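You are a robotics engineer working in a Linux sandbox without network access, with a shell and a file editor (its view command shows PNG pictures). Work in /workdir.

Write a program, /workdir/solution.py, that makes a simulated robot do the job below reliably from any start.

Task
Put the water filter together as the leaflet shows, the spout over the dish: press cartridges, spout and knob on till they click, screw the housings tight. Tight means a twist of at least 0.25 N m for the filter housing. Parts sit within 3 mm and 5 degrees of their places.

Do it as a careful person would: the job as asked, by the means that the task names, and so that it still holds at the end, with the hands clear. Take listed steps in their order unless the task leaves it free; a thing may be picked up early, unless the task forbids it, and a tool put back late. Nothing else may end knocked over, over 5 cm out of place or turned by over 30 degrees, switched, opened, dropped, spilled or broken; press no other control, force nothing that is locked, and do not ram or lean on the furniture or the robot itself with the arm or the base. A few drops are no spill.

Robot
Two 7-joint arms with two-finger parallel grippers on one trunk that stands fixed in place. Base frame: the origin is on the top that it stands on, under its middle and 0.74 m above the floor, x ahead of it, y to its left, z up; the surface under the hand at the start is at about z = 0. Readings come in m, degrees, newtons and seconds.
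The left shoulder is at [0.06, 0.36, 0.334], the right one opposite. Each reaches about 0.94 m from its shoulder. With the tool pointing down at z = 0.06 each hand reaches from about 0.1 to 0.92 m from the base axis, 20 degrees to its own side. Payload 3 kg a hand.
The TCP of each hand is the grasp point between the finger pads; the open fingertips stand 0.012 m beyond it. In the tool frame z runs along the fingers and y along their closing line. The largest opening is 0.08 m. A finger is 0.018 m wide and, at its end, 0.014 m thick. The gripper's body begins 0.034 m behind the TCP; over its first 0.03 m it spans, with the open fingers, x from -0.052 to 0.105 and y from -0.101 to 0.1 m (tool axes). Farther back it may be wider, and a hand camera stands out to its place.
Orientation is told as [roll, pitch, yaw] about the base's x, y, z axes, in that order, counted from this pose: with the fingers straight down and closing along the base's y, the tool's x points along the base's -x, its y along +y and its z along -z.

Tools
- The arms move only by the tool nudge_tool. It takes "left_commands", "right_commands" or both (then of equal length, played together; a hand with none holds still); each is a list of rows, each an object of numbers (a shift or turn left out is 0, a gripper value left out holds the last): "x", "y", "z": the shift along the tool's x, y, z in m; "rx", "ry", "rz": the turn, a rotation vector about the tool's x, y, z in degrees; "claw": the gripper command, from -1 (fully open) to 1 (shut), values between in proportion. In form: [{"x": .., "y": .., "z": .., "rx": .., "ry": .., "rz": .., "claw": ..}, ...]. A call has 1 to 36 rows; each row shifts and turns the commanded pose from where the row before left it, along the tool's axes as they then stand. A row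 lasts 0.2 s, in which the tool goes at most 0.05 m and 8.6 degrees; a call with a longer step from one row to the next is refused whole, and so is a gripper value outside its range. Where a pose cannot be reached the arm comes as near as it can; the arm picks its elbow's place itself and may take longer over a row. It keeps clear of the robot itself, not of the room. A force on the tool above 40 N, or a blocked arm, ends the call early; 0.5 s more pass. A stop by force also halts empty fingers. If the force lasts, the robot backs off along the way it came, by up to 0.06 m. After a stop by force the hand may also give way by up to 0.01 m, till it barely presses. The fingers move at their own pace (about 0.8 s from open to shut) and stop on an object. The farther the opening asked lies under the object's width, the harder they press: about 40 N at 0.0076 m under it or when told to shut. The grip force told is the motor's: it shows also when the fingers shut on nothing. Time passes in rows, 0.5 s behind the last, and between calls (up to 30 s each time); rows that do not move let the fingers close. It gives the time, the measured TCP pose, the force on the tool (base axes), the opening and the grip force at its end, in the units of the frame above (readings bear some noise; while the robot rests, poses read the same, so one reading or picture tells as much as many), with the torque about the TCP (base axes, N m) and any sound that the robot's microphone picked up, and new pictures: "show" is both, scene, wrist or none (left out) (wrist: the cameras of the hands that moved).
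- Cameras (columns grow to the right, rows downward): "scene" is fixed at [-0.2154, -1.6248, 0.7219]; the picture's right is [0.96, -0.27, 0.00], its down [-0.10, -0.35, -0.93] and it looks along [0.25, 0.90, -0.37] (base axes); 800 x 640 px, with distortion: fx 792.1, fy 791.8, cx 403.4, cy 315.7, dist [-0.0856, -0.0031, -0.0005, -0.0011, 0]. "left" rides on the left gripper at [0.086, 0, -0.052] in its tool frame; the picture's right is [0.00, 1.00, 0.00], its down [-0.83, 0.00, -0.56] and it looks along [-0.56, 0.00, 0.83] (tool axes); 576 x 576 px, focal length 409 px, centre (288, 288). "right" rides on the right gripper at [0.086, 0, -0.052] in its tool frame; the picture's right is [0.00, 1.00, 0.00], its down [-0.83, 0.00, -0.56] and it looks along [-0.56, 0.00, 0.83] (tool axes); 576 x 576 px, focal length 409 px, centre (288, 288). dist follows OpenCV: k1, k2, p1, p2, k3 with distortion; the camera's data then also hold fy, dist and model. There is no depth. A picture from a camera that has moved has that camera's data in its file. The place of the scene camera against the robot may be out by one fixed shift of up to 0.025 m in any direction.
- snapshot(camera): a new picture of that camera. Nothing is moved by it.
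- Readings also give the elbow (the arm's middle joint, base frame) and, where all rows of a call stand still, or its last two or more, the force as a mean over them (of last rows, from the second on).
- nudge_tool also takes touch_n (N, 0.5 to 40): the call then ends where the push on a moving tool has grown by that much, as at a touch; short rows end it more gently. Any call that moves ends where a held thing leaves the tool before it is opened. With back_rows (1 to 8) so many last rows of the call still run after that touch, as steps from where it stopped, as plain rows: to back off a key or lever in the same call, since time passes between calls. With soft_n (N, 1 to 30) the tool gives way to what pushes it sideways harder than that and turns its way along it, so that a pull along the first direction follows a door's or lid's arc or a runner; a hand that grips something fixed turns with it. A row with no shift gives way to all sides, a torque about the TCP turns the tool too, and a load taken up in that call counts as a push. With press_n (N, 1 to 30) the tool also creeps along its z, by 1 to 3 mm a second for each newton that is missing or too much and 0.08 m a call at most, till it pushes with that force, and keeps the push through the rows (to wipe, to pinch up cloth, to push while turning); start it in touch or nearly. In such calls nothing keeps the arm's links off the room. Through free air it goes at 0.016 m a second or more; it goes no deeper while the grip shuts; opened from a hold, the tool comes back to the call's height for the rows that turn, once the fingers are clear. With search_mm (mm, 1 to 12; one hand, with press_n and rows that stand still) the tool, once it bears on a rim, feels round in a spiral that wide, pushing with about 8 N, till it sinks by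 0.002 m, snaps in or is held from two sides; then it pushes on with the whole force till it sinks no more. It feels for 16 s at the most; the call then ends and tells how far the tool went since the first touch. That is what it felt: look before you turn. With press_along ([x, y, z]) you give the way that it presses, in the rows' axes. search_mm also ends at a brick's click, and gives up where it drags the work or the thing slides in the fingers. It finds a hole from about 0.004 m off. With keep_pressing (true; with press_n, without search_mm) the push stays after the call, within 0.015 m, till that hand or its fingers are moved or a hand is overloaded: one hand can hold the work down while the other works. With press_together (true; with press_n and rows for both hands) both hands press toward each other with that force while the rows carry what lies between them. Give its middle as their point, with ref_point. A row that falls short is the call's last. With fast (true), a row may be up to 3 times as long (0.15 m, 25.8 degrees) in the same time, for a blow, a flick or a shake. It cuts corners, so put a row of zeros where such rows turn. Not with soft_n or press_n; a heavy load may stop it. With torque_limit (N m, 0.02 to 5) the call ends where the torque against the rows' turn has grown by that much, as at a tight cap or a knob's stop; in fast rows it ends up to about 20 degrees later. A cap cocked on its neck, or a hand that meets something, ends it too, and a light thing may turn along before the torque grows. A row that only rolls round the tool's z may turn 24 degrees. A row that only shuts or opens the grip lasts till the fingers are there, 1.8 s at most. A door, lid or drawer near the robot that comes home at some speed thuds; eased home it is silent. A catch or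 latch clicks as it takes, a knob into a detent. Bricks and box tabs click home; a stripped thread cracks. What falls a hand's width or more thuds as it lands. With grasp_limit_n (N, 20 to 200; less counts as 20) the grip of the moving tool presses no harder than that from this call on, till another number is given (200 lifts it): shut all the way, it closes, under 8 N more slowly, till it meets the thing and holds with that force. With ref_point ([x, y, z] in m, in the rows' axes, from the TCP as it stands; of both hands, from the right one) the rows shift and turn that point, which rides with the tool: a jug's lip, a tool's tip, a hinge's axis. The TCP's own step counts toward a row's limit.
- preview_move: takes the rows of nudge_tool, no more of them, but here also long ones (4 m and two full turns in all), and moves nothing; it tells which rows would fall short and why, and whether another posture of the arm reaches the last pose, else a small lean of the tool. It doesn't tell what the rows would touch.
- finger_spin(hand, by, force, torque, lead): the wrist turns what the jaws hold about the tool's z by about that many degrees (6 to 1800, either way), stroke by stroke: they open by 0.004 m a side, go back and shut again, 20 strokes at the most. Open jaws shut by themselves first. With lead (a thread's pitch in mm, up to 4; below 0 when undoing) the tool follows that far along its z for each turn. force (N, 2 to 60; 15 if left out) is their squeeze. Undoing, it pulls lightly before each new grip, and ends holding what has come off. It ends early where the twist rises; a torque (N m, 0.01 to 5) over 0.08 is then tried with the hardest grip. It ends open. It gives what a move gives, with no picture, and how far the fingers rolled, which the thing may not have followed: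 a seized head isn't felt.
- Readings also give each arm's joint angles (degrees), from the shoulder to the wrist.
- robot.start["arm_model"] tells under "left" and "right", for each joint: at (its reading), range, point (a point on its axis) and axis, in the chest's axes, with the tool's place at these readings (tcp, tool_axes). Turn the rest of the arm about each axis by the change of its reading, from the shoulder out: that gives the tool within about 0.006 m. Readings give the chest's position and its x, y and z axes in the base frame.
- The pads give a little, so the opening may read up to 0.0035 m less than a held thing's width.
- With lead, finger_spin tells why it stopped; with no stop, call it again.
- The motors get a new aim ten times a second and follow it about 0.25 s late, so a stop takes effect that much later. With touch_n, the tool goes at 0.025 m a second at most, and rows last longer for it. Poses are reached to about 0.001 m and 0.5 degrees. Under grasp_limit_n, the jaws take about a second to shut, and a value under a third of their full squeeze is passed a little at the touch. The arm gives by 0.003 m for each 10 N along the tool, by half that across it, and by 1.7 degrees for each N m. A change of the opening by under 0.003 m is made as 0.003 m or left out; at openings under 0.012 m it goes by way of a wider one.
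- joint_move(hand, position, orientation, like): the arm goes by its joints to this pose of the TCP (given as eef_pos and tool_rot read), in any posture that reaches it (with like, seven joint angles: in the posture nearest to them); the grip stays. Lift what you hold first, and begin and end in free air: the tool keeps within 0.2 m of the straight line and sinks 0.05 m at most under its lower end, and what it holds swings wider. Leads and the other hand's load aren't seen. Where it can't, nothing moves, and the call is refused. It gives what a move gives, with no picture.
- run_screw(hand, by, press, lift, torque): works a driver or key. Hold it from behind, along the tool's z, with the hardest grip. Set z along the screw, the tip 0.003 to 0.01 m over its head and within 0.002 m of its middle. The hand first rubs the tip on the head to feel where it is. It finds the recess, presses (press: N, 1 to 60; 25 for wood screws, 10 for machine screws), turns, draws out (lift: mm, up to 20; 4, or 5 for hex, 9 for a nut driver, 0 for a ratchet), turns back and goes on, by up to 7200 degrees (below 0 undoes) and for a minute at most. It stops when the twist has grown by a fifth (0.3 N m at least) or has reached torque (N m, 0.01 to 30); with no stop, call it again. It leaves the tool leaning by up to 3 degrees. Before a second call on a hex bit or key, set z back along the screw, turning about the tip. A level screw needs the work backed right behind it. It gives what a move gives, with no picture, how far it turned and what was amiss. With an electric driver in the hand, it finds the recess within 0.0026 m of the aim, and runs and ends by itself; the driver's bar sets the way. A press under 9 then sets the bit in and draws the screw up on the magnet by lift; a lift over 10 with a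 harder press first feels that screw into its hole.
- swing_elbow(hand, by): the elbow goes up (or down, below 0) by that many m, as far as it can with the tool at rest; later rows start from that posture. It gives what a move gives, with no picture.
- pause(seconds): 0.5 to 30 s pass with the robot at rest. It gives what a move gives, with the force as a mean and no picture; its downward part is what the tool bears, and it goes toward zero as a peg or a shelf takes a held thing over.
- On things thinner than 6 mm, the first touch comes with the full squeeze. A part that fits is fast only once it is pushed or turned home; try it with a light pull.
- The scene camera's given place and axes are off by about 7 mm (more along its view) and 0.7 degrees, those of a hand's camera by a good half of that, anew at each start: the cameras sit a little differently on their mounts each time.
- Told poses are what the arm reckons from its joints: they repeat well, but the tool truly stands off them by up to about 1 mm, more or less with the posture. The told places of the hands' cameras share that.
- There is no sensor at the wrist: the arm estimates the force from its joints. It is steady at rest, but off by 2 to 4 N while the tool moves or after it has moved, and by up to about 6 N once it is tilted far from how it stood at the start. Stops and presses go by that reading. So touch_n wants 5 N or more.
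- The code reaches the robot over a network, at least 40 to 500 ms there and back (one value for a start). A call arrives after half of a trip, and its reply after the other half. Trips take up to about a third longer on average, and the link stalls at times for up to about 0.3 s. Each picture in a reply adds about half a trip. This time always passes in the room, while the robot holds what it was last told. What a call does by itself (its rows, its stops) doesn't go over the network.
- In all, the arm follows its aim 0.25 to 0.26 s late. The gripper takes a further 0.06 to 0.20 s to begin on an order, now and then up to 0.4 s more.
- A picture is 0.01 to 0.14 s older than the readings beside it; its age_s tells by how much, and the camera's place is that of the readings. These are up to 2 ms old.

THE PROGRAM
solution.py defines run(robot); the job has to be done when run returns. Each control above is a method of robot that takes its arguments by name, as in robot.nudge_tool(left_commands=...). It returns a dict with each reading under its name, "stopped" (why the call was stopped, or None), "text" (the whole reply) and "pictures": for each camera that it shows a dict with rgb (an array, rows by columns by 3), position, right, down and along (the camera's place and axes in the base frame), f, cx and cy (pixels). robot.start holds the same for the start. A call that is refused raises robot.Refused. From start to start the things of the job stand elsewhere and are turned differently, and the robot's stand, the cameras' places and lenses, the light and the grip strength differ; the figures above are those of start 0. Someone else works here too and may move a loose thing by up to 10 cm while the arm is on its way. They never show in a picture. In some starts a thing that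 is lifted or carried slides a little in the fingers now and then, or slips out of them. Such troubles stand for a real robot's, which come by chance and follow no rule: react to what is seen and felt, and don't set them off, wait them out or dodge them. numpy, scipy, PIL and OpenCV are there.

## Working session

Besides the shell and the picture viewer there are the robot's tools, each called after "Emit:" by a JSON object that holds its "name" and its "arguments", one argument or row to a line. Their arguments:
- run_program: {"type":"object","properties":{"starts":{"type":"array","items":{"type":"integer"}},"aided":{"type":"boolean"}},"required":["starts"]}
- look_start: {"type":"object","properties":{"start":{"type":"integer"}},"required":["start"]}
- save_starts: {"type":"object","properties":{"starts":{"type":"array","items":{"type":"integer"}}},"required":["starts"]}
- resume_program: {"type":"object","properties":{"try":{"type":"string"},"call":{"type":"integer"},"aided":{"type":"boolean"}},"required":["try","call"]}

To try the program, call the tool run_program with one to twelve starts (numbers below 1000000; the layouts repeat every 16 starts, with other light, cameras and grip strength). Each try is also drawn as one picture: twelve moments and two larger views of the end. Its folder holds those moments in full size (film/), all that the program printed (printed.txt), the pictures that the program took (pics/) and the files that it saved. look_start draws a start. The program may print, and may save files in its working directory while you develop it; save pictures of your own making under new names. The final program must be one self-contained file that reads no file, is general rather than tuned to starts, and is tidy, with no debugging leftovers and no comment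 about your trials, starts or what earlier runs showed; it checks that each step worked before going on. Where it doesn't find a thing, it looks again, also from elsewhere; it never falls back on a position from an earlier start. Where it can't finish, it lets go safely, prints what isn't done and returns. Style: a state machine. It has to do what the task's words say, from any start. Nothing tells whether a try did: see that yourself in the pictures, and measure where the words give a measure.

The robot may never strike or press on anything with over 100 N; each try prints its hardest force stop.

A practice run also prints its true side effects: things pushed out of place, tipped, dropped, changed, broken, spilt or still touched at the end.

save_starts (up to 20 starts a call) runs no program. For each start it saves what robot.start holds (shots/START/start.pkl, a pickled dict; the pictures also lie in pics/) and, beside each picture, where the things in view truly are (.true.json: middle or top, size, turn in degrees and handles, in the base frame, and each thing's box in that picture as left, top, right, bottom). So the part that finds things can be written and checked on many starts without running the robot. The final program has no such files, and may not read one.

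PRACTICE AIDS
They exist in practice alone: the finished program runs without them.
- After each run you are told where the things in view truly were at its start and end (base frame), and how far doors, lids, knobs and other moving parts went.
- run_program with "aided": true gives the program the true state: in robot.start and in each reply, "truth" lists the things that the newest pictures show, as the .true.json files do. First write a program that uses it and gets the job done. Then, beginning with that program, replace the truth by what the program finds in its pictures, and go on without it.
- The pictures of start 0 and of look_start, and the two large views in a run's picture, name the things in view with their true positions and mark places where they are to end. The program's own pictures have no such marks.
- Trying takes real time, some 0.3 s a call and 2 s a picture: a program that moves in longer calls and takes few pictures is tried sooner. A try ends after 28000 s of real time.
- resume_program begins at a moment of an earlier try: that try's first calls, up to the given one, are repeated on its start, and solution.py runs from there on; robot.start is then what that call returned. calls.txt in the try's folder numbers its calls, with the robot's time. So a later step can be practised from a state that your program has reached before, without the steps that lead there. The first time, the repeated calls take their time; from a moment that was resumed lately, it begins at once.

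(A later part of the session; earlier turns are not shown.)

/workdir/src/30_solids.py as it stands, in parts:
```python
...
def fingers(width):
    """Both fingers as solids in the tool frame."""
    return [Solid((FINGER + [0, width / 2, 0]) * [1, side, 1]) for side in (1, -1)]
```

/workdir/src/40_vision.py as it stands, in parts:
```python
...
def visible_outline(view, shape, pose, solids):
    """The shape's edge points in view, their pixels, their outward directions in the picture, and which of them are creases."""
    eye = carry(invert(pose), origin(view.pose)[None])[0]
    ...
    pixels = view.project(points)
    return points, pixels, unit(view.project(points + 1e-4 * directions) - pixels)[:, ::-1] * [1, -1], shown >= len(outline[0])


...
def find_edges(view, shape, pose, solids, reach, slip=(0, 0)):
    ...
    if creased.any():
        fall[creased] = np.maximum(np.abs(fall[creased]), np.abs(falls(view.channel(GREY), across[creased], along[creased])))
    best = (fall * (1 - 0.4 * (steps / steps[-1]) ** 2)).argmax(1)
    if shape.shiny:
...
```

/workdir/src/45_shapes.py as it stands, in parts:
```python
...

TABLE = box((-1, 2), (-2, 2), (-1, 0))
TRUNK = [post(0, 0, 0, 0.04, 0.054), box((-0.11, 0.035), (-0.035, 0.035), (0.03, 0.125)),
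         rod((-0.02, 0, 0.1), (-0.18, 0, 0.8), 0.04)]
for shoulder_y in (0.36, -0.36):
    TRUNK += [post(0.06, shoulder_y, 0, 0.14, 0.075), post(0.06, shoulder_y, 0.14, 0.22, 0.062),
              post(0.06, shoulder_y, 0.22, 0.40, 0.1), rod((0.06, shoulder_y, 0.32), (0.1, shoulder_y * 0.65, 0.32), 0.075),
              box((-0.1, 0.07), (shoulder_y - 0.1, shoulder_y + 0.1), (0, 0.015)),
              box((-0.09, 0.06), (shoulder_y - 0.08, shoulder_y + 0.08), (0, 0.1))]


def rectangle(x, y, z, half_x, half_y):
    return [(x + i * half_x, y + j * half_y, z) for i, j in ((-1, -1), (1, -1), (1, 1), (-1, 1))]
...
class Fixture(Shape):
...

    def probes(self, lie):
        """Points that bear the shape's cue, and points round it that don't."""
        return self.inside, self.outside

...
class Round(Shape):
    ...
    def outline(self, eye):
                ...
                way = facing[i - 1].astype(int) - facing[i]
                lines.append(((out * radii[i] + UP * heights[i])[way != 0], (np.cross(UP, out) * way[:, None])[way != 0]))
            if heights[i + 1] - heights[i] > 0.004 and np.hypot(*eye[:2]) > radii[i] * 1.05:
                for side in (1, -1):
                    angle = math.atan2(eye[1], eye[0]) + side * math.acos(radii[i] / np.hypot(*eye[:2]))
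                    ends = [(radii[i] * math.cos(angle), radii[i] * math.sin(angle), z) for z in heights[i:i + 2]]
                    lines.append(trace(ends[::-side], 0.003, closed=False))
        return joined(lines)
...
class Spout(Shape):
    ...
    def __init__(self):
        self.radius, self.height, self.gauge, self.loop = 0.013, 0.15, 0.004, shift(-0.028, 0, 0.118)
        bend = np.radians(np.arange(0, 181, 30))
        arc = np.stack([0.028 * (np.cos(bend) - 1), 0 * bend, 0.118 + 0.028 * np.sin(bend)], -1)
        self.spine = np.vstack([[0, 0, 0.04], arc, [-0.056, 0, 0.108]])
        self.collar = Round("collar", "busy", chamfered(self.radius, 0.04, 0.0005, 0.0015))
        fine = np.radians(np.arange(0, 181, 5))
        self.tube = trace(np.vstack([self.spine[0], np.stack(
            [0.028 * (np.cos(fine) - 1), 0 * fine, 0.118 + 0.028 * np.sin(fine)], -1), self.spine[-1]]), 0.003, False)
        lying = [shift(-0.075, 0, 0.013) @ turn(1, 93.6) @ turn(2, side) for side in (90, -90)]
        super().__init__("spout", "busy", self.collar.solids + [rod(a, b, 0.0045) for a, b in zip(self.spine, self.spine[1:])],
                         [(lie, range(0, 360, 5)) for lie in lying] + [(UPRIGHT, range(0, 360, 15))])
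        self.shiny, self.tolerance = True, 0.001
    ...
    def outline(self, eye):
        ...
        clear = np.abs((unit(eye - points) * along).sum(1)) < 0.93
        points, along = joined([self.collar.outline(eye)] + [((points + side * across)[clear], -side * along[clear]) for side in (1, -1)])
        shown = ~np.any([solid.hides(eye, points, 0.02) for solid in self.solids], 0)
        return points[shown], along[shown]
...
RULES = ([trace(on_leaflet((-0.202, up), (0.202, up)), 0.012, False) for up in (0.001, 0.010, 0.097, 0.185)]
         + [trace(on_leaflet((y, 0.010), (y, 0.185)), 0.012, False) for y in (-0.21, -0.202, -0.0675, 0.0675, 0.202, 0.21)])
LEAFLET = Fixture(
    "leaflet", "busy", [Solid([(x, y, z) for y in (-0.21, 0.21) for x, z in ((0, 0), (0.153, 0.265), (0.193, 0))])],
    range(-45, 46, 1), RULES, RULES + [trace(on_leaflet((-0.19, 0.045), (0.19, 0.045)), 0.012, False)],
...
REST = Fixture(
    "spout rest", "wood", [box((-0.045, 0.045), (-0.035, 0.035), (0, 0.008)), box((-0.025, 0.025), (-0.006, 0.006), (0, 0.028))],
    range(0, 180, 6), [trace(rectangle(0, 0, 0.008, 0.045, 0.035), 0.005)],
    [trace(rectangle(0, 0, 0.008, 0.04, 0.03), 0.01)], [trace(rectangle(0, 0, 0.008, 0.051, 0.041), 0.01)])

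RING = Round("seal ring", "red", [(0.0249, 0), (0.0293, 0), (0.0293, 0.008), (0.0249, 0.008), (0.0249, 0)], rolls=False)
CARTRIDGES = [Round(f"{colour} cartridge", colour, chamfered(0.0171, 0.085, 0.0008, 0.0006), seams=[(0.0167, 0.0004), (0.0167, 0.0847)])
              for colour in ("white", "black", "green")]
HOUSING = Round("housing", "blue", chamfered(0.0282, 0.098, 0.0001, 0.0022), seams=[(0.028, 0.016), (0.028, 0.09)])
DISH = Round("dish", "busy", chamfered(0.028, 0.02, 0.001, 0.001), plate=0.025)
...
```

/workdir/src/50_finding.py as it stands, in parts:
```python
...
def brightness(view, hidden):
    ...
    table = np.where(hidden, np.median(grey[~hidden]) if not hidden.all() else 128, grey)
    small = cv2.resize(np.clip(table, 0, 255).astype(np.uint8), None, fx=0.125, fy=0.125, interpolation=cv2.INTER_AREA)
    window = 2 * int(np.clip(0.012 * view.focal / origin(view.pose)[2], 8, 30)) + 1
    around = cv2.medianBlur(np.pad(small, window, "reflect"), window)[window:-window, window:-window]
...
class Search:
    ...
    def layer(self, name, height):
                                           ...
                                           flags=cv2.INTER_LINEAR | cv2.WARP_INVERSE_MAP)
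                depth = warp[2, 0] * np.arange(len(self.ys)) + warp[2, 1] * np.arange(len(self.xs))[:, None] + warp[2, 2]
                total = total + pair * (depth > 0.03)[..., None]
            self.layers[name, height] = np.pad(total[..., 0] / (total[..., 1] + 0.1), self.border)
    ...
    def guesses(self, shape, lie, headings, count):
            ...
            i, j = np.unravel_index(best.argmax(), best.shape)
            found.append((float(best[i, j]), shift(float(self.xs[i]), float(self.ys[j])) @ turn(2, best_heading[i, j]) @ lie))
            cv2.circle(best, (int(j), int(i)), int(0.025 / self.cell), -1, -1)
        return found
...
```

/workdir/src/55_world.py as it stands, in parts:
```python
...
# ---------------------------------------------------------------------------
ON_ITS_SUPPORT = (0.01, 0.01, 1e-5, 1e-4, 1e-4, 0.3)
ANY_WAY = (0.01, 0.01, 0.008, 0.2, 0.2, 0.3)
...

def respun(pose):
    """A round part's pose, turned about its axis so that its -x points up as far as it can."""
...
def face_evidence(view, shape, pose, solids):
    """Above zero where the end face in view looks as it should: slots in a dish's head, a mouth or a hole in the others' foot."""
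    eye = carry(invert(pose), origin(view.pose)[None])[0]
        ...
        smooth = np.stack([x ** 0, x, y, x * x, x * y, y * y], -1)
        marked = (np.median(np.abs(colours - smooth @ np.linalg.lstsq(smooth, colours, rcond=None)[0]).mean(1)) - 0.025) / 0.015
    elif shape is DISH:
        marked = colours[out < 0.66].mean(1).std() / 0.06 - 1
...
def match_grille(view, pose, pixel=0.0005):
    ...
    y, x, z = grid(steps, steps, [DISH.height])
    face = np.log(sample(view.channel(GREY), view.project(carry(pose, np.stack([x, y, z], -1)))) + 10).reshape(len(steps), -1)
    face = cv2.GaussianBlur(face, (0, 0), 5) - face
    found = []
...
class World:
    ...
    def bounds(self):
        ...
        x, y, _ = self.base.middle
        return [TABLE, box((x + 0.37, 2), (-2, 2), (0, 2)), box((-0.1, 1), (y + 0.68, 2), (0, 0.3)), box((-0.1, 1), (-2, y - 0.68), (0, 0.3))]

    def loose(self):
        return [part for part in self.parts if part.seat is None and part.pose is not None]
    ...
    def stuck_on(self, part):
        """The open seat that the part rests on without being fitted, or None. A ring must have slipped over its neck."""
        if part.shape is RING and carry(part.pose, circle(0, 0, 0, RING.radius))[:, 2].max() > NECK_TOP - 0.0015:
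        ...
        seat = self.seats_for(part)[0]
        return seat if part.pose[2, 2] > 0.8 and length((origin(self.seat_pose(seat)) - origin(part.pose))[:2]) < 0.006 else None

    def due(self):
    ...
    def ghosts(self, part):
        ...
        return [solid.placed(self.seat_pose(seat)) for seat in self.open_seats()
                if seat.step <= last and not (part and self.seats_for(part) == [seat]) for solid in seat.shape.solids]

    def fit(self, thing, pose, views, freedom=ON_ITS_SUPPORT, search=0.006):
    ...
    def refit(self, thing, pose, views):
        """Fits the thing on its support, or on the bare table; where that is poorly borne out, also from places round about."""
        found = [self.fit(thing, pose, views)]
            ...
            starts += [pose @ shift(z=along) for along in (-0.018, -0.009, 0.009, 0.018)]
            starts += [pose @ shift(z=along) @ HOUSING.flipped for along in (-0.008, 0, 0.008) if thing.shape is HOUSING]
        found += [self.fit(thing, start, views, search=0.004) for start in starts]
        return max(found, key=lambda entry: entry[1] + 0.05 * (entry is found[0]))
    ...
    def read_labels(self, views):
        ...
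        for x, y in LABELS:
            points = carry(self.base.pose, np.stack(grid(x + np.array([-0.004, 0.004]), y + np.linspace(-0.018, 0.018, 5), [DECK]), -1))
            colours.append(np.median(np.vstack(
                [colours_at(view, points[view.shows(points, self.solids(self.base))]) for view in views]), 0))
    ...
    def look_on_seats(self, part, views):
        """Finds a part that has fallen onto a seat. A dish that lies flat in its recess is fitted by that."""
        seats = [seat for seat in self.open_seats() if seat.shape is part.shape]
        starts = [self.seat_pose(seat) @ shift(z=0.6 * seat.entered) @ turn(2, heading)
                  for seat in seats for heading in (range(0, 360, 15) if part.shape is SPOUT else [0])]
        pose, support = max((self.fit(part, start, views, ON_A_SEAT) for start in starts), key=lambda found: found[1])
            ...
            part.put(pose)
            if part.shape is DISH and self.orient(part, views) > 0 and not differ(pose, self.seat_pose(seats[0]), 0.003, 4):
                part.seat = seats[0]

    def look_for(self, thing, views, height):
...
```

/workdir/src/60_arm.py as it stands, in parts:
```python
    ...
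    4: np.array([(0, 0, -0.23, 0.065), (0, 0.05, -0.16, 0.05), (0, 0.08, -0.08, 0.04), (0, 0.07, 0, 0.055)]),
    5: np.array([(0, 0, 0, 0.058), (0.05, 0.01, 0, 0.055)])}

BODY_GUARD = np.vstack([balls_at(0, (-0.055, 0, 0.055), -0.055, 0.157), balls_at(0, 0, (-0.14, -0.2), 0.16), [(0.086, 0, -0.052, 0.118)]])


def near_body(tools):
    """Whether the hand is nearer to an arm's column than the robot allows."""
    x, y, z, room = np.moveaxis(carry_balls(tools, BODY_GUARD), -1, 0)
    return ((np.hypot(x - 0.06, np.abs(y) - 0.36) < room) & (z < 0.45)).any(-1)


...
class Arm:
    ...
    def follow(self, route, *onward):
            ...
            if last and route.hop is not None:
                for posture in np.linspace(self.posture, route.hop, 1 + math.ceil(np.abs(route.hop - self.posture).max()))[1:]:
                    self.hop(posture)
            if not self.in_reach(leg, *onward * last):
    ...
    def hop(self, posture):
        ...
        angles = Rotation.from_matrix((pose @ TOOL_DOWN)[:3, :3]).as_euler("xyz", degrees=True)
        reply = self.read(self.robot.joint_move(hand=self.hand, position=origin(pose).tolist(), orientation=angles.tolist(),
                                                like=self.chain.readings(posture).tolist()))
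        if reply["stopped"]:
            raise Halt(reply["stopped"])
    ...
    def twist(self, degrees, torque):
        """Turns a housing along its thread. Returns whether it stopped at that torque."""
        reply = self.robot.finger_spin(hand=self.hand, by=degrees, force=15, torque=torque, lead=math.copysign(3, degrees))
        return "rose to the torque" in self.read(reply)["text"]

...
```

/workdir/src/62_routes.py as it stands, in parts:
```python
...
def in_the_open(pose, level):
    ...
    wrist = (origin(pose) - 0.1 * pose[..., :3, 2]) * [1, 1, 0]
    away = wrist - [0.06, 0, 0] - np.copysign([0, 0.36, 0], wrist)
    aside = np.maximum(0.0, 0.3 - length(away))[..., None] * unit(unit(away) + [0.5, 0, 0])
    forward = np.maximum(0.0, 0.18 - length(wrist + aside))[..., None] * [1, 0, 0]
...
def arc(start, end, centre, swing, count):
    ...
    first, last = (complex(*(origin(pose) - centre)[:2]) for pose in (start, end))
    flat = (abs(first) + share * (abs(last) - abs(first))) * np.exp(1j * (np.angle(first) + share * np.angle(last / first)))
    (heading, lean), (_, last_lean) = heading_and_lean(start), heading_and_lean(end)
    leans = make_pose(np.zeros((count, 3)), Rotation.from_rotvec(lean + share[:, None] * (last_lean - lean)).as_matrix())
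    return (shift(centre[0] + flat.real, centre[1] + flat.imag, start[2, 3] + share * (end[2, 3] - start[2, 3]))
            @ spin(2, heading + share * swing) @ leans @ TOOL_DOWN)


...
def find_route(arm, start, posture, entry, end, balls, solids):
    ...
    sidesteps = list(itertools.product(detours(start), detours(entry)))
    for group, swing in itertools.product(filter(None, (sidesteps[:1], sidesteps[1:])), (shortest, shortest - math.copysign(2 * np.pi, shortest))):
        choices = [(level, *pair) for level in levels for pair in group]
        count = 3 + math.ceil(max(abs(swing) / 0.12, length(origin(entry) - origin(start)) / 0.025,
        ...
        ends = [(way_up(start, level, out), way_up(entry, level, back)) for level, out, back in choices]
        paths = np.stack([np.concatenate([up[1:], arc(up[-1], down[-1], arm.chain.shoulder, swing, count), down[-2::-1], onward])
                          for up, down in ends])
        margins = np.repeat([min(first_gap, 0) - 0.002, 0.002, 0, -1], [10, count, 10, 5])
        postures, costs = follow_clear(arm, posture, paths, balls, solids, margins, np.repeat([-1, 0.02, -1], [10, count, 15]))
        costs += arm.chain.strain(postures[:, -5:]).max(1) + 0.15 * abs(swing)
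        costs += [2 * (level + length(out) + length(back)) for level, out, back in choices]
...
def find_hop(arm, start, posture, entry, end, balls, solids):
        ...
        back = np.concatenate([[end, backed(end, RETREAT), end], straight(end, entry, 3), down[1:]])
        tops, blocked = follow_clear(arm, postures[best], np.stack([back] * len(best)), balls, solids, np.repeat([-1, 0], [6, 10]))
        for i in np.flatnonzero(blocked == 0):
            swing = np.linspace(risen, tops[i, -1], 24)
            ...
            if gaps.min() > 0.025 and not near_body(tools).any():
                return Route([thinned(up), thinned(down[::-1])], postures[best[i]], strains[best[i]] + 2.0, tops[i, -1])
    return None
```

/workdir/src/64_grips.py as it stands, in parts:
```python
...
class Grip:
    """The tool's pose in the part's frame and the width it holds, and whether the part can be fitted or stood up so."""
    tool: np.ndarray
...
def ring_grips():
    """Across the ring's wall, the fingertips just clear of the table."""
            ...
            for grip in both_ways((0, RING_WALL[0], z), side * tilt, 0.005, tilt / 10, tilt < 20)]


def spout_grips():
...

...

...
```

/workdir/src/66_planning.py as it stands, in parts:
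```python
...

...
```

```bash
cd /workdir && cp -r src /tmp/src_before_tidy && python3 - <<'P'
import sys; sys.path.insert(0,'dev')
from edit import *
def S(f,*pairs):
    for a,b in zip(pairs[::2],pairs[1::2]): sub('src/'+f+'.py',a,b)
S('40_vision',
'''    """The shape's edge points in view, their pixels, their outward directions in the picture, and which of them are creases."""''',
'''    """The shape's edge points in view, their pixels, their outward normals in the picture, and which are creases."""''',
'''    return points, pixels, unit(view.project(points + 1e-4 * directions) - pixels)[:, ::-1] * [1, -1], shown >= len(outline[0])
''','''    normals = unit(view.project(points + 1e-4 * directions) - pixels)[:, ::-1] * [1, -1]
    return points, pixels, normals, shown >= len(outline[0])
''',
'''        fall[creased] = np.maximum(np.abs(fall[creased]), np.abs(falls(view.channel(GREY), across[creased], along[creased])))
''','''        grey_fall = falls(view.channel(GREY), across[creased], along[creased])
        fall[creased] = np.maximum(np.abs(fall[creased]), np.abs(grey_fall))
''')
S('45_shapes',
'''TABLE = box((-1, 2), (-2, 2), (-1, 0))
TRUNK = [post(0, 0, 0, 0.04, 0.054), box((-0.11, 0.035), (-0.035, 0.035), (0.03, 0.125)),
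         rod((-0.02, 0, 0.1), (-0.18, 0, 0.8), 0.04)]
for shoulder_y in (0.36, -0.36):
    TRUNK += [post(0.06, shoulder_y, 0, 0.14, 0.075), post(0.06, shoulder_y, 0.14, 0.22, 0.062),
              post(0.06, shoulder_y, 0.22, 0.40, 0.1), rod((0.06, shoulder_y, 0.32), (0.1, shoulder_y * 0.65, 0.32), 0.075),
              box((-0.1, 0.07), (shoulder_y - 0.1, shoulder_y + 0.1), (0, 0.015)),
              box((-0.09, 0.06), (shoulder_y - 0.08, shoulder_y + 0.08), (0, 0.1))]


''','''
''',
'''                    ends = [(radii[i] * math.cos(angle), radii[i] * math.sin(angle), z) for z in heights[i:i + 2]]
''','''                    ends = [(radii[i] * math.cos(angle), radii[i] * math.sin(angle), z) for z in heights[i:i + 2]]
''',
'''                lines.append(((out * radii[i] + UP * heights[i])[way != 0], (np.cross(UP, out) * way[:, None])[way != 0]))
''','''                rim, along = out * radii[i] + UP * heights[i], np.cross(UP, out) * way[:, None]
                lines.append((rim[way != 0], along[way != 0]))
''',
'''        bend = np.radians(np.arange(0, 181, 30))
        arc = np.stack([0.028 * (np.cos(bend) - 1), 0 * bend, 0.118 + 0.028 * np.sin(bend)], -1)
        self.spine = np.vstack([[0, 0, 0.04], arc, [-0.056, 0, 0.108]])
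        self.collar = Round("collar", "busy", chamfered(self.radius, 0.04, 0.0005, 0.0015))
        fine = np.radians(np.arange(0, 181, 5))
        self.tube = trace(np.vstack([self.spine[0], np.stack(
            [0.028 * (np.cos(fine) - 1), 0 * fine, 0.118 + 0.028 * np.sin(fine)], -1), self.spine[-1]]), 0.003, False)
''','''        self.collar = Round("collar", "busy", chamfered(self.radius, 0.04, 0.0005, 0.0015))
        self.tube = trace(self.spine(5), 0.003, False)
        spine = self.spine(30)
''',
'''        super().__init__("spout", "busy", self.collar.solids + [rod(a, b, 0.0045) for a, b in zip(self.spine, self.spine[1:])],
''','''        super().__init__("spout", "busy", self.collar.solids + [rod(a, b, 0.0045) for a, b in zip(spine, spine[1:])],
''',
'''    def probes(self, lie):
        points, along = (column[::3] for column in self.tube)
''','''    def spine(self, step):
        """The tube's middle line, with a corner every so many degrees of the hook."""
        hook = origin(self.loop @ turn(1, -np.arange(0, 181, step)) @ shift(0.028))
        return np.vstack([[0, 0, 0.04], hook, hook[-1] - 0.01 * UP])

    def probes(self, lie):
        points, along = (column[::3] for column in self.tube)
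''',
'''        points, along = joined([self.collar.outline(eye)] + [((points + side * across)[clear], -side * along[clear]) for side in (1, -1)])
''','''        flanks = [((points + side * across)[clear], -side * along[clear]) for side in (1, -1)]
        points, along = joined([self.collar.outline(eye)] + flanks)
''',
'''         + [trace(on_leaflet((y, 0.010), (y, 0.185)), 0.012, False) for y in (-0.21, -0.202, -0.0675, 0.0675, 0.202, 0.21)])
''','''         + [trace(on_leaflet((y, 0.010), (y, 0.185)), 0.012, False)
            for y in (-0.21, -0.202, -0.0675, 0.0675, 0.202, 0.21)])
''',
'''    "spout rest", "wood", [box((-0.045, 0.045), (-0.035, 0.035), (0, 0.008)), box((-0.025, 0.025), (-0.006, 0.006), (0, 0.028))],
''','''    "spout rest", "wood",
    [box((-0.045, 0.045), (-0.035, 0.035), (0, 0.008)), box((-0.025, 0.025), (-0.006, 0.006), (0, 0.028))],
''',
'''CARTRIDGES = [Round(f"{colour} cartridge", colour, chamfered(0.0171, 0.085, 0.0008, 0.0006), seams=[(0.0167, 0.0004), (0.0167, 0.0847)])
              for colour in ("white", "black", "green")]
''','''CARTRIDGES = [Round(f"{colour} cartridge", colour, chamfered(0.0171, 0.085, 0.0008, 0.0006),
                    seams=[(0.0167, 0.0004), (0.0167, 0.0847)]) for colour in ("white", "black", "green")]
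''')
S('30_solids',
'''    return [Solid((FINGER + [0, width / 2, 0]) * [1, side, 1]) for side in (1, -1)]
''','''    return [Solid((FINGER + [0, width / 2, 0]) * [1, side, 1]) for side in (1, -1)]


def column(x, y):
    """The part of an arm that stays in place, from its foot to its shoulder."""
    return [box((x - 0.16, x + 0.01), (y - 0.1, y + 0.1), (0, 0.015)), post(x, y, 0, 0.14, 0.075),
            box((x - 0.15, x), (y - 0.08, y + 0.08), (0, 0.1)), post(x, y, 0.14, 0.22, 0.062),
            post(x, y, 0.22, 0.40, 0.1), rod((x, y, 0.32), (x + 0.04, 0.65 * y, 0.32), 0.075)]


def from_column(points):
    """The level way from the nearer arm's column to the points."""
    return points * [1, 1, 0] - [COLUMN_X, 0, 0] - np.copysign([0, COLUMN_Y, 0], points)


COLUMN_X, COLUMN_Y = 0.06, 0.36
TABLE = box((-1, 2), (-2, 2), (-1, 0))
TRUNK = [post(0, 0, 0, 0.04, 0.054), box((-0.11, 0.035), (-0.035, 0.035), (0.03, 0.125)),
         rod((-0.02, 0, 0.1), (-0.18, 0, 0.8), 0.04), *column(COLUMN_X, COLUMN_Y), *column(COLUMN_X, -COLUMN_Y)]
''')
S('50_finding',
'''    small = cv2.resize(np.clip(table, 0, 255).astype(np.uint8), None, fx=0.125, fy=0.125, interpolation=cv2.INTER_AREA)
''','''    small = cv2.resize(np.clip(table, 0, 255).astype(np.uint8), None, fx=0.125, fy=0.125, interpolation=cv2.INTER_AREA)
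''',
'''                depth = warp[2, 0] * np.arange(len(self.ys)) + warp[2, 1] * np.arange(len(self.xs))[:, None] + warp[2, 2]
''','''                rows, columns = np.indices(pair.shape[:2])
                depth = warp[2, 0] * columns + warp[2, 1] * rows + warp[2, 2]
''',
'''            found.append((float(best[i, j]), shift(float(self.xs[i]), float(self.ys[j])) @ turn(2, best_heading[i, j]) @ lie))
''','''            pose = shift(float(self.xs[i]), float(self.ys[j])) @ turn(2, best_heading[i, j]) @ lie
            found.append((float(best[i, j]), pose))
''')
S('55_world',
'''    """Above zero where the end face in view looks as it should: slots in a dish's head, a mouth or a hole in the others' foot."""''',
'''    """Above zero where the end in view is as it should be: slots in a dish's head, a hole in the others' foot."""''',
'''        marked = (np.median(np.abs(colours - smooth @ np.linalg.lstsq(smooth, colours, rcond=None)[0]).mean(1)) - 0.025) / 0.015
''','''        uneven = np.abs(colours - smooth @ np.linalg.lstsq(smooth, colours, rcond=None)[0])
        marked = (np.median(uneven.mean(1)) - 0.025) / 0.015
''',
'''    face = np.log(sample(view.channel(GREY), view.project(carry(pose, np.stack([x, y, z], -1)))) + 10).reshape(len(steps), -1)
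''','''    pixels = view.project(carry(pose, np.stack([x, y, z], -1)))
    face = np.log(sample(view.channel(GREY), pixels) + 10).reshape(len(steps), -1)
''',
'''        return [TABLE, box((x + 0.37, 2), (-2, 2), (0, 2)), box((-0.1, 1), (y + 0.68, 2), (0, 0.3)), box((-0.1, 1), (-2, y - 0.68), (0, 0.3))]
''','''        return [TABLE, box((x + 0.37, 2), (-2, 2), (0, 2)),
                box((-0.1, 1), (y + 0.68, 2), (0, 0.3)), box((-0.1, 1), (-2, y - 0.68), (0, 0.3))]
''',
'''        """The open seat that the part rests on without being fitted, or None. A ring must have slipped over its neck."""''',
'''        """The open seat that the part rests on without being fitted, or None. A ring must be round its neck."""''',
'''        return seat if part.pose[2, 2] > 0.8 and length((origin(self.seat_pose(seat)) - origin(part.pose))[:2]) < 0.006 else None
''','''        off_centre = length((origin(self.seat_pose(seat)) - origin(part.pose))[:2])
        return seat if upright(part.pose) and off_centre < 0.006 else None
''',
'''                if seat.step <= last and not (part and self.seats_for(part) == [seat]) for solid in seat.shape.solids]
''','''                if seat.step <= last and not (part and self.seats_for(part) == [seat]) for solid in seat.shape.solids]
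''',
'''        """Fits the thing on its support, or on the bare table; where that is poorly borne out, also from places round about."""''',
'''        """Fits the thing on its support or on the bare table; where it fits poorly, also from places round about."""''',
'''            starts += [pose @ shift(z=along) @ HOUSING.flipped for along in (-0.008, 0, 0.008) if thing.shape is HOUSING]
''','''            if thing.shape is HOUSING:
                starts += [pose @ shift(z=along) @ HOUSING.flipped for along in (-0.008, 0, 0.008)]
''',
'''            points = carry(self.base.pose, np.stack(grid(x + np.array([-0.004, 0.004]), y + np.linspace(-0.018, 0.018, 5), [DECK]), -1))
''','''            spots = grid(x + np.array([-0.004, 0.004]), y + np.linspace(-0.018, 0.018, 5), [DECK])
            points = carry(self.base.pose, np.stack(spots, -1))
''',
'''        seats = [seat for seat in self.open_seats() if seat.shape is part.shape]
        starts = [self.seat_pose(seat) @ shift(z=0.6 * seat.entered) @ turn(2, heading)
                  for seat in seats for heading''','''        free = [seat for seat in self.open_seats() if seat.shape is part.shape]
        starts = [self.seat_pose(seat) @ shift(z=0.6 * seat.entered) @ turn(2, heading)
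                  for seat in free for heading''',
'''            if part.shape is DISH and self.orient(part, views) > 0 and not differ(pose, self.seat_pose(seats[0]), 0.003, 4):
                part.seat = seats[0]
''','''            if part.shape is DISH and self.orient(part, views) > 0:
                part.seat = None if differ(pose, self.seat_pose(free[0]), 0.003, 4) else free[0]
''',
'''def respun(pose):''','''def upright(pose):
    return pose[2, 2] > 0.8


def respun(pose):''')
S('60_arm',
'''BODY_GUARD = np.vstack([balls_at(0, (-0.055, 0, 0.055), -0.055, 0.157), balls_at(0, 0, (-0.14, -0.2), 0.16), [(0.086, 0, -0.052, 0.118)]])
''','''# How far these points of the hand stay from the middle of an arm's column.
BODY_GUARD = np.vstack([balls_at(0, (-0.055, 0, 0.055), -0.055, 0.157), balls_at(0, 0, (-0.14, -0.2), 0.16),
                        balls_at(0.086, 0, -0.052, 0.118)])
''',
'''0.055)])}

# How far''','''0.055)])}
# How far''',
'''    x, y, z, room = np.moveaxis(carry_balls(tools, BODY_GUARD), -1, 0)
    return ((np.hypot(x - 0.06, np.abs(y) - 0.36) < room) & (z < 0.45)).any(-1)
''','''    points = carry(tools, BODY_GUARD[:, :3])
    return ((length(from_column(points)) < BODY_GUARD[:, 3]) & (points[..., 2] < 0.45)).any(-1)
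''',
'''                for posture in np.linspace(self.posture, route.hop, 1 + math.ceil(np.abs(route.hop - self.posture).max()))[1:]:
''','''                stages = math.ceil(np.abs(route.hop - self.posture).max())
                for posture in np.linspace(self.posture, route.hop, stages + 1)[1:]:
''',
'''        reply = self.read(self.robot.joint_move(hand=self.hand, position=origin(pose).tolist(), orientation=angles.tolist(),
                                                like=self.chain.readings(posture).tolist()))
''','''        reply = self.read(self.robot.joint_move(hand=self.hand, position=origin(pose).tolist(),
                                                orientation=angles.tolist(), like=self.chain.readings(posture).tolist()))
''',
'''        reply = self.robot.finger_spin(hand=self.hand, by=degrees, force=15, torque=torque, lead=math.copysign(3, degrees))
''','''        lead = math.copysign(3, degrees)
        reply = self.robot.finger_spin(hand=self.hand, by=degrees, force=15, torque=torque, lead=lead)
''')
S('62_routes',
'''    away = wrist - [0.06, 0, 0] - np.copysign([0, 0.36, 0], wrist)
''','''    away = from_column(wrist)
''',
'''    flat = (abs(first) + share * (abs(last) - abs(first))) * np.exp(1j * (np.angle(first) + share * np.angle(last / first)))
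''','''    radius, angle = abs(first) + share * (abs(last) - abs(first)), np.angle(first) + share * np.angle(last / first)
''',
'''    leans = make_pose(np.zeros((count, 3)), Rotation.from_rotvec(lean + share[:, None] * (last_lean - lean)).as_matrix())
    return (shift(centre[0] + flat.real, centre[1] + flat.imag, start[2, 3] + share * (end[2, 3] - start[2, 3]))
            @ spin(2, heading + share * swing) @ leans @ TOOL_DOWN)
''','''    leans = Rotation.from_rotvec(lean + share[:, None] * (last_lean - lean)).as_matrix()
    places = shift(centre[0] + radius * np.cos(angle), centre[1] + radius * np.sin(angle),
                   start[2, 3] + share * (end[2, 3] - start[2, 3]))
    return places @ spin(2, heading + share * swing) @ make_pose(np.zeros((count, 3)), leans) @ TOOL_DOWN
''',
'''    for group, swing in itertools.product(filter(None, (sidesteps[:1], sidesteps[1:])), (shortest, shortest - math.copysign(2 * np.pi, shortest))):
''','''    swings = shortest, shortest - math.copysign(2 * np.pi, shortest)
    for group, swing in itertools.product(filter(None, (sidesteps[:1], sidesteps[1:])), swings):
''',
'''        paths = np.stack([np.concatenate([up[1:], arc(up[-1], down[-1], arm.chain.shoulder, swing, count), down[-2::-1], onward])
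                          for up, down in ends])
''','''        paths = np.array([[*up[1:], *arc(up[-1], down[-1], arm.chain.shoulder, swing, count), *down[-2::-1], *onward]
                          for up, down in ends])
''',
'''        postures, costs = follow_clear(arm, posture, paths, balls, solids, margins, np.repeat([-1, 0.02, -1], [10, count, 15]))
''','''        wanted = np.repeat([-1, 0.02, -1], [10, count, 15])
        postures, costs = follow_clear(arm, posture, paths, balls, solids, margins, wanted)
''',
'''        tops, blocked = follow_clear(arm, postures[best], np.stack([back] * len(best)), balls, solids, np.repeat([-1, 0], [6, 10]))
''','''        margins = np.repeat([-1, 0], [6, 10])
        tops, blocked = follow_clear(arm, postures[best], np.stack([back] * len(best)), balls, solids, margins)
''',
'''                return Route([thinned(up), thinned(down[::-1])], postures[best[i]], strains[best[i]] + 2.0, tops[i, -1])
''','''                return Route([thinned(up), thinned(down[::-1])], postures[best[i]], strains[best[i]] + 2, tops[i, -1])
''')
S('64_grips',
'''    """The tool's pose in the part's frame and the width it holds, and whether the part can be fitted or stood up so."""''',
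'''    """The tool's pose in the part's frame, the width it holds, and whether the part can be fitted or stood up so."""''',
'''    return [grip for tilt, z in ((0, 0.016), (12, 0.0175), (25, 0.0165), (40, 0.0168)) for side in ((1, -1) if tilt else (1,))
''','''    return [grip for tilt, z in ((0, 0.016), (12, 0.0175), (25, 0.0165), (40, 0.0168))
            for side in ((1, -1) if tilt else (1,))
''',
'''    """From the top when it stands; across the collar, the tube or the hook, as deep as the table allows, when it lies on either side."""''',
'''    """From the top when it stands; across the collar, tube or hook, as deep as the table allows, when it lies."""''',
'''            across += [Grip(invert(lie) @ plumb @ turn(2, half) @ turn(1, tilt), 0.008, 2 + bend / 100 + abs(tilt) / 30, stands=False)
                       for half in (0, 180) for tilt in (0, 14, -14)]
''','''            for half, tilt in itertools.product((0, 180), (0, 14, -14)):
                tool = invert(lie) @ plumb @ turn(2, half) @ turn(1, tilt)
                across.append(Grip(tool, 0.008, 2 + bend / 100 + abs(tilt) / 30, stands=False))
''',
'''            grips += [grip] + [replace(grip, tool=invert(lie) @ shift(z=lift) @ lie @ grip.tool, cost=grip.cost + 60 * lift)] * int(lift > 0)
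''','''            grips.append(grip)
            if lift > 0:
                shallow = invert(lie) @ shift(z=lift) @ lie @ grip.tool
                grips.append(replace(grip, tool=shallow, cost=grip.cost + 60 * lift))
''',
'''        grips = [grip for tilt in (0, 10, 20, 32, 45, 58)
                 for grip in both_ways((0, 0, max(low, tilt / 2300) + (tilt > 0) * 0.002), tilt, width, tilt / 30, tilt < 40)]
''','''        grips = [grip for tilt in (0, 10, 20, 32, 45, 58) for grip in both_ways(
            (0, 0, max(low, tilt / 2300) + (tilt > 0) * 0.002), tilt, width, tilt / 30, tilt < 40)]
''',
'''        grips = (both_ways((0, 0, top - 0.0335), 0, width, 0, True)[:1] + both_ways((0, 0, top - 0.018), 0, width, 1.5, True)[:1]
''','''        grips = (both_ways((0, 0, top - 0.0335), 0, width, 0, True)[:1]
                 + both_ways((0, 0, top - 0.018), 0, width, 1.5, True)[:1]
''',
'''GRIPS = {RING: ring_grips(), SPOUT: spout_grips(), **{shape: cylinder_grips(shape) for shape in [HOUSING, DISH, KNOB] + CARTRIDGES}}
''','''GRIPS = {RING: ring_grips(), SPOUT: spout_grips(),
         **{shape: cylinder_grips(shape) for shape in [HOUSING, DISH, KNOB] + CARTRIDGES}}
''')
S('66_planning',
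'''def upright(pose):
    return pose[2, 2] > 0.8


''','',
'''    """The poses of the part that its grips may refer to. A leaning ring is taken at its high side, where the fingers level it."""''',
'''    """The poses of the part that its grips refer to. A leaning ring is taken at its high side and levelled so."""''',
'''    return make_pose(origin(walls) - 0.001 * UP, spin(2, np.arctan2(-walls[:, 0, 1], walls[:, 1, 1]))[:, :3, :3]) @ invert(shift(0, *RING_WALL))
''','''    level = spin(2, np.arctan2(-walls[:, 0, 1], walls[:, 1, 1]))
    return moved(level, origin(walls) - 0.001 * UP) @ invert(shift(0, *RING_WALL))
''',
'''    meets = np.abs(length(off_axis) - part.shape.radius * hollow) < balls[..., 3] / 2 + (0.003 if hollow else part.shape.radius)
''','''    middle, half_width = (part.shape.radius, 0.003) if hollow else (0, part.shape.radius)
    meets = np.abs(length(off_axis) - middle) < balls[..., 3] / 2 + half_width
''',
'''    return moved(tools, -(part.shape.height / 2 + 0.006 + np.maximum(ahead.max(1), 0))[:, None] * axis), 150 * off_centre
''','''    back = part.shape.height / 2 + 0.006 + np.maximum(ahead.max(1), 0)
    return moved(tools, -back[:, None] * axis), 150 * off_centre
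''',
'''        strains = np.maximum(np.take_along_axis(strains, easiest, 1), arm.chain.strain(arm.chain.follow(postures, way_out)).max(-1))
        total[best] = costs[best] + strains.min(1)
''','''        on_the_way = arm.chain.strain(arm.chain.follow(postures, way_out)).max(-1)
        total[best] = costs[best] + np.maximum(np.take_along_axis(strains, easiest, 1), on_the_way).min(1)
''',
'''                costs += 2 * ((length(origin(tools) - origin(failed)) < 0.02) & (length(turn_between(failed, tools)) < 0.4))
''','''                near = length(origin(tools) - origin(failed)) < 0.02
                costs += 2 * (near & (length(turn_between(failed, tools)) < 0.4))
''',
'''        """An arm, its pose and its route for a clear view of the point, from another side than the views already taken; or None."""''',
'''        """An arm, its pose and its route for a clear view of the point, unlike the views already taken; or None."""''',
'''        points = np.stack(grid(np.arange(0.19, 0.62, 0.02), middle[1] + np.arange(-0.42, 0.53, 0.02), [0.015]), -1)
''','''        points = np.stack(grid(np.arange(0.19, 0.62, 0.02), middle[1] + np.arange(-0.42, 0.53, 0.02), [0.015]), -1)
''',
'''        reach = np.min([length((points - arm.chain.shoulder)[:, :2]) for arm in self.arms], 0)
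''','''        reach = length(from_column(points))
''',
'''        """The target of setting the part down in the open in one of these ways (pose, cost), best with its head to the robot."""''',
'''        """The target of setting the part down in the open in one of these ways (pose, cost), best head first."""''',
'''            shoulders = [0.06, 0, 0] + np.copysign([0, 0.36, 0], origin(places))
            costs = costs + 2 * np.maximum((places[:, :2, 2] * unit(origin(places) - shoulders)[:, :2]).sum(1) + 0.3, 0)
''','''            head_away = (places[:, :3, 2] * unit(from_column(origin(places)))).sum(1)
            costs = costs + 2 * np.maximum(head_away + 0.3, 0)
''',
'''best head first."""''','''best its head near."""''',
'''        solids = [solid for other in self.world.loose() if other is not part and other not in without for solid in other.solids]
''','''        solids = [solid for other in self.world.loose() if other not in (part, *without) for solid in other.solids]
''',
'''                costs = tightness(hand_balls(opening), tools[live], solids, from_above(APPROACH)) if len(live) else []
''','''                costs = tightness(hand_balls(opening), tools[live], solids, from_above(APPROACH)) if len(live) else []
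''',
'''        for _, arm, k in sorted((option for option in options if option[0] < limit), key=lambda option: option[0])[:20]:
            grip = grips[indices[k]]
            route = self.route(arm, moved(tools[k], APPROACH * UP), tools[k], hand_balls(openings[k]), solids + part.solids)
            if route is None:
                continue
            lifted = moved(tools[k], APPROACH * UP)
''','''        options = sorted((option for option in options if option[0] < limit), key=lambda option: option[0])
        for _, arm, k in options[:20]:
            grip, lifted = grips[indices[k]], moved(tools[k], APPROACH * UP)
            route = self.route(arm, lifted, tools[k], hand_balls(openings[k]), solids + part.solids)
            if route is None:
                continue
''',
'''            found = self.carry_route(arm, part, grip.tool, grip, target, placing[arm, indices[k]], solids, lifted, posture)
''','''            costs = placing[arm, indices[k]]
            found = self.carry_route(arm, part, grip.tool, grip, target, costs, solids, lifted, posture)
''',
'''        return self.transfer(part, target, without, routed, np.inf if part.set_aside or part.shape is SPOUT else AWKWARD)
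''','''        limit = np.inf if part.set_aside or part.shape is SPOUT else AWKWARD
        return self.transfer(part, target, without, routed, limit)
''',
'''        room = 0.045 + (part.shape.radius if upright(part.pose) and part.shape is not SPOUT else part.shape.height / 2)
''','''        stands = upright(part.pose) and part.shape is not SPOUT
        room = 0.045 + (part.shape.radius if stands else part.shape.height / 2)
''',
'''        """Slides a lying part with shut fingers till there is room to take it: a cylinder along its axis, the spout by its hook."""''',
'''        """Slides a lying part till there is room to take it: a cylinder along its axis, the spout by its hook."""''',
'''            ways = [side * way for way in (axis, *self.world.base.pose[:3, :2].T) for side in (1, -1) if abs(way @ axis) > 0.8]
''','''            lines = [way for way in (axis, *self.world.base.pose[:3, :2].T) if abs(way @ axis) > 0.8]
            ways = [side * way for way in lines for side in (1, -1)]
''',
'''        tools = turn(2, np.degrees(math.atan2(way[1], way[0])) + azimuth) @ turn(1, lean) @ turn(2, roll) @ TOOL_DOWN
''','''        tools = turn(2, np.degrees(math.atan2(way[1], way[0])) + azimuth) @ turn(1, lean) @ turn(2, roll) @ TOOL_DOWN
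''',
'''            if not follow_clear(arm, route.posture, line(tool, moved(tool, distance * way))[None], PALM, solids, 0)[1][0]:
''','''            _, blocked = follow_clear(arm, route.posture, line(tool, moved(tool, distance * way))[None], PALM, solids, 0)
            if not blocked[0]:
''')
S('70_job',
'''SURVEY_STOPS = ((0.30, 0.62, 0.50, 40, 42), (0.45, 0.36, 0.52, 0, 34), (0.38, 0.22, 0.50, -10, 52), (0.27, 0.08, 0.48, -60, 34),
                (0.42, 0.06, 0.52, -90, 34), (0.38, -0.10, 0.50, -20, 34), (0.40, 0.0, 0.50, 40, 34))
''','''SURVEY_STOPS = ((0.30, 0.62, 0.50, 40, 42), (0.45, 0.36, 0.52, 0, 34), (0.38, 0.22, 0.50, -10, 52),
                (0.27, 0.08, 0.48, -60, 34), (0.42, 0.06, 0.52, -90, 34), (0.38, -0.10, 0.50, -20, 34),
                (0.40, 0.0, 0.50, 40, 34))
''',
'''        for target in itertools.chain(wanted, planner.fallbacks(plan.part, solids)) if self.failed_tries < 6 else ():
''','''        fallbacks = [] if self.failed_tries > 5 else planner.fallbacks(plan.part, solids)
        for target in itertools.chain(wanted, fallbacks):
''',
'''        wanted = [] if plan.target.seat and self.failed_tries > 2 else [plan.target]
''','''        wanted = [] if self.failed_tries > (2 if plan.target.seat else 5) else [plan.target]
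''',
'''        base, support = fit(BASE, world.base.pose, [view], blockers, (0.001, 0.001, 0.001, 1e-3, 1e-3, 0.003), search=0.003)
''','''        base, support = fit(BASE, world.base.pose, [view], blockers, NEARLY_FIXED, search=0.003)
''',
'''        """An early touch is tried again elsewhere; if it comes there too, the part sits lower in the fingers than it seems."""''',
'''        """An early touch is tried again elsewhere; if it comes there too, the part hangs lower than it seems."""''',
'''        """Lowers the held part to so far above its goal, slowly once it is near, or till it touches. Returns its height."""''',
'''        """Lowers the held part till it touches or is so far above its goal, slowly once near. Returns its height."""''',
'''        """Presses harder and harder till the part clicks; with more than a steady push only where it is past the rims."""''',
'''        """Presses harder and harder till the part clicks; with more than a steady push only past the rims."""''',
'''        """Screws the housing down till it is tight. One that gets tight too soon, or not at all, is taken off again."""''',
'''        """Screws the housing down tight. One that gets tight too soon, or not at all, is taken off again."""''')
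S('55_world','''ON_ITS_SUPPORT = (0.01''','''# How far a fit may shift (m) and turn (rad) a thing.
NEARLY_FIXED = (0.001, 0.001, 0.001, 0.001, 0.001, 0.003)
ON_ITS_SUPPORT = (0.01''')
P
dev/build.sh; awk 'length>120 {print FILENAME": "FNR": "length": "$0}' src/*.py; grep -n "column\b" src/*.py | grep -v "def column\|from_column" | cut -c1-170
```

```text
src/10_geometry.py: 77: 121:     return length(origin(first) - origin(second)) > distance or np.degrees(length(turn_between(first, second))) > degrees
src/55_world.py: 222: 121:             if abs(flat[2, 3] - pose[2, 3]) + abs(flat[2, 2] - pose[2, 2]) > 0.001 and self.overlap(thing, flat) < 0.004:
src/60_arm.py: 120: 121:                                                 orientation=angles.tolist(), like=self.chain.readings(posture).tolist()))
src/66_planning.py: 414: 121:             _, blocked = follow_clear(arm, route.posture, line(tool, moved(tool, distance * way))[None], PALM, solids, 0)
src/30_solids.py:89:    """The level way from the nearer arm's column to the points."""
src/30_solids.py:96:         rod((-0.02, 0, 0.1), (-0.18, 0, 0.8), 0.04), *column(COLUMN_X, COLUMN_Y), *column(COLUMN_X, -COLUMN_Y)]
src/40_vision.py:107:    return tuple(np.vstack(column) for column in zip(*traces))
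src/40_vision.py:146:    for (column, row), normal in zip(np.round(pixels).astype(int), normals):
src/40_vision.py:147:        votes += np.minimum(np.abs(slopes[row:row + len(votes), column:column + len(votes)] @ normal), 12)
src/45_shapes.py:159:        points, along = (column[::3] for column in self.tube)
src/55_world.py:106:    x, y, z = (column[np.hypot(x, y) < 0.81] for column in (x, y, z))
src/55_world.py:137:        _, score, _, (column, row) = cv2.minMaxLoc(cv2.matchTemplate(face, pattern, cv2.TM_CCOEFF_NORMED))
src/55_world.py:138:        found.append((score, shift(steps[column + 41], steps[row + 41]), turn(2, heading)))
src/60_arm.py:22:# How far these points of the hand stay from the middle of an arm's column.
src/60_arm.py:28:    """Whether the hand is nearer to an arm's column than the robot allows."""
src/66_planning.py:277:        return [np.array(column) for column in zip(*rows)]
```

```bash
cd /workdir && python3 - <<'P'
import sys; sys.path.insert(0,'dev')
from edit import *
def S(f,*pairs):
    for a,b in zip(pairs[::2],pairs[1::2]): sub('src/'+f+'.py',a,b)
S('30_solids','def column(x, y):','def arm_column(x, y):',
'''rod((-0.02, 0, 0.1), (-0.18, 0, 0.8), 0.04), *column(COLUMN_X, COLUMN_Y), *column(COLUMN_X, -COLUMN_Y)]''',
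'''rod((-0.02, 0, 0.1), (-0.18, 0, 0.8), 0.04), *arm_column(COLUMN_X, COLUMN_Y), *arm_column(COLUMN_X, -COLUMN_Y)]''')
S('10_geometry','''    return length(origin(first) - origin(second)) > distance or np.degrees(length(turn_between(first, second))) > degrees
''','''    return (length(origin(first) - origin(second)) > distance
            or np.degrees(length(turn_between(first, second))) > degrees)
''')
S('55_world','''            if abs(flat[2, 3] - pose[2, 3]) + abs(flat[2, 2] - pose[2, 2]) > 0.001 and self.overlap(thing, flat) < 0.004:
''','''            if np.abs(flat - pose)[2, 2:].sum() > 0.001 and self.overlap(thing, flat) < 0.004:
''')
S('60_arm','''        reply = self.read(self.robot.joint_move(hand=self.hand, position=origin(pose).tolist(),
                                                orientation=angles.tolist(), like=self.chain.readings(posture).tolist()))
        if reply["stopped"]:
''','''        reply = self.robot.joint_move(hand=self.hand, position=origin(pose).tolist(), orientation=angles.tolist(),
                                      like=self.chain.readings(posture).tolist())
        if self.read(reply)["stopped"]:
''')
S('66_planning','''            _, blocked = follow_clear(arm, route.posture, line(tool, moved(tool, distance * way))[None], PALM, solids, 0)
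''','''            stroke = line(tool, moved(tool, distance * way))
            _, blocked = follow_clear(arm, route.posture, stroke[None], PALM, solids, 0)
''')
P
dev/build.sh final; awk 'length>120' solution.py | wc -l; python3 - <<'P'
import ast,collections,re
src=open('/workdir/solution.py').read(); tree=ast.parse(src)
loads=collections.Counter()
for n in ast.walk(tree):
    if isinstance(n,ast.Name) and isinstance(n.ctx,ast.Load): loads[n.id]+=1
    if isinstance(n,ast.Attribute) and isinstance(n.ctx,ast.Load): loads[n.attr]+=1
defs=set()
for n in ast.walk(tree):
    if isinstance(n,(ast.FunctionDef,ast.ClassDef)): defs.add(n.name)
    if isinstance(n,ast.Name) and isinstance(n.ctx,ast.Store): defs.add(n.id)
    if isinstance(n,ast.Attribute) and isinstance(n.ctx,ast.Store): defs.add(n.attr)
    if isinstance(n,ast.alias): defs.add(n.asname or n.name)
print('never loaded',sorted(d for d in defs if not loads[d]))
for f in ast.walk(tree):
    if isinstance(f,ast.FunctionDef):
        L={n.id for n in ast.walk(f) if isinstance(n,ast.Name) and isinstance(n.ctx,ast.Load)}
        St={n.id for n in ast.walk(f) if isinstance(n,ast.Name) and isinstance(n.ctx,ast.Store)}|{a.arg for a in f.args.args}
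        u=St-L-{'_','self'}
        if u: print(f.name,u)
P
dev/build.sh; cat dev/psall.sh dev/jt.sh; python3 - <<'P'
import importlib.util,sys,glob,numpy as np
def load(d):
    g={}; exec('\n\n'.join(open(f).read() for f in sorted(glob.glob(d+'/*.py'))),g); return g
a,b=load('/tmp/src_before_tidy'),load('/workdir/src')
print(np.abs(a['SPOUT'].tube[0]-b['SPOUT'].tube[0]).max(), max(np.abs(x.corners-y.corners).max() for x,y in zip(a['SPOUT'].solids,b['SPOUT'].solids)))
for s in ('RING','SPOUT','HOUSING','DISH','KNOB'): print(s,len(a['GRIPS'][a[s]]),len(b['GRIPS'][b[s]]),max(np.abs(x.tool-y.tool).max()+abs(x.cost-y.cost) for x,y in zip(a['GRIPS'][a[s]],b['GRIPS'][b[s]])))
P=np.random.default_rng(0).uniform(-.5,.6,(20000,4))*[1,1,1,0]
print(np.abs(a['clearance'](a['TRUNK'],P,.2)-b['clearance'](b['TRUNK'],P,.2)).max())
P
```

```text
0
never loaded ['_', 'align', 'approach', 'check', 'choose', 'grasp', 'leave', 'look_again', 'recover', 'release', 'review', 'screw', 'set_down', 'survey']
creases {'eye'}
probes {'lie'}
outline {'eye'}
push {'routed'}
bash /workdir/dev/ps.sh ${@:-0 1 2 3 4 5 6 7 8 9 10 11 12 13 14 15} | awk '{printf "%s %s %s ", $1,$2,$3; for(i=4;i<NF;i++) if ($i ~ /push|STUCK|NO|sp>|~/) printf "%s ",$i; printf "%s; ", $NF}'
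cd /workdir; (OMP_NUM_THREADS=1 python3 dev/jit.py "list($1)[0::2]" > /tmp/j1.txt 2>&1 & OMP_NUM_THREADS=1 python3 dev/jit.py "list($1)[1::2]" > /tmp/j2.txt 2>&1; wait)
cat /tmp/j1.txt /tmp/j2.txt | awk '/STUCK|NO|Error/ || $4>27 {printf "%s L%s %s %s ", $1,$2,$3,$4; for(i=5;i<NF;i++) if ($i ~ /push|STUCK|NO|sp>/) printf "%s ",$i; print $NF}'; cat /tmp/j1.txt /tmp/j2.txt | wc -l
2.7755575615628914e-17 3.469446951953614e-18
RING 14 14 0.0
SPOUT 372 372 0.0
HOUSING 47 47 0.0
DISH 34 34 0.0
KNOB 34 34 0.0
0.0
```

```bash
cd /workdir && cat runs/0[23]*/log.txt | grep -o "heard: .*" | sort | uniq -c | sort -rn | head; cat runs/0[23]*/log.txt | grep SURVEYED | cut -d']' -f1 | sort | uniq -c; cat runs/03*/log.txt | grep screwed | awk '{print $2,$3,$4}' | sort | uniq -c;  cat runs/03*/log.txt | grep screwed | awk '{print $6}' | sort -n | awk '{a[NR]=$1} END{print a[1],a[int(NR/10)],a[int(NR/2)],a[int(NR*0.9)],a[NR]}'; bash dev/jt.sh "range(200,216)"
```

```text
    185 heard: snap
     13 heard: thud
      1 heard: pop
     67 SURVEYED ['white', 'black', 'green'
      1 (-1400, 1.0) False
      3 (1100, 0.5) False
     58 (1100, 0.5) True
      1 (700, 0.5) False
      1 (700, 0.5) True
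-2.0 -1.6 0.0 2.1 14.0
16
```

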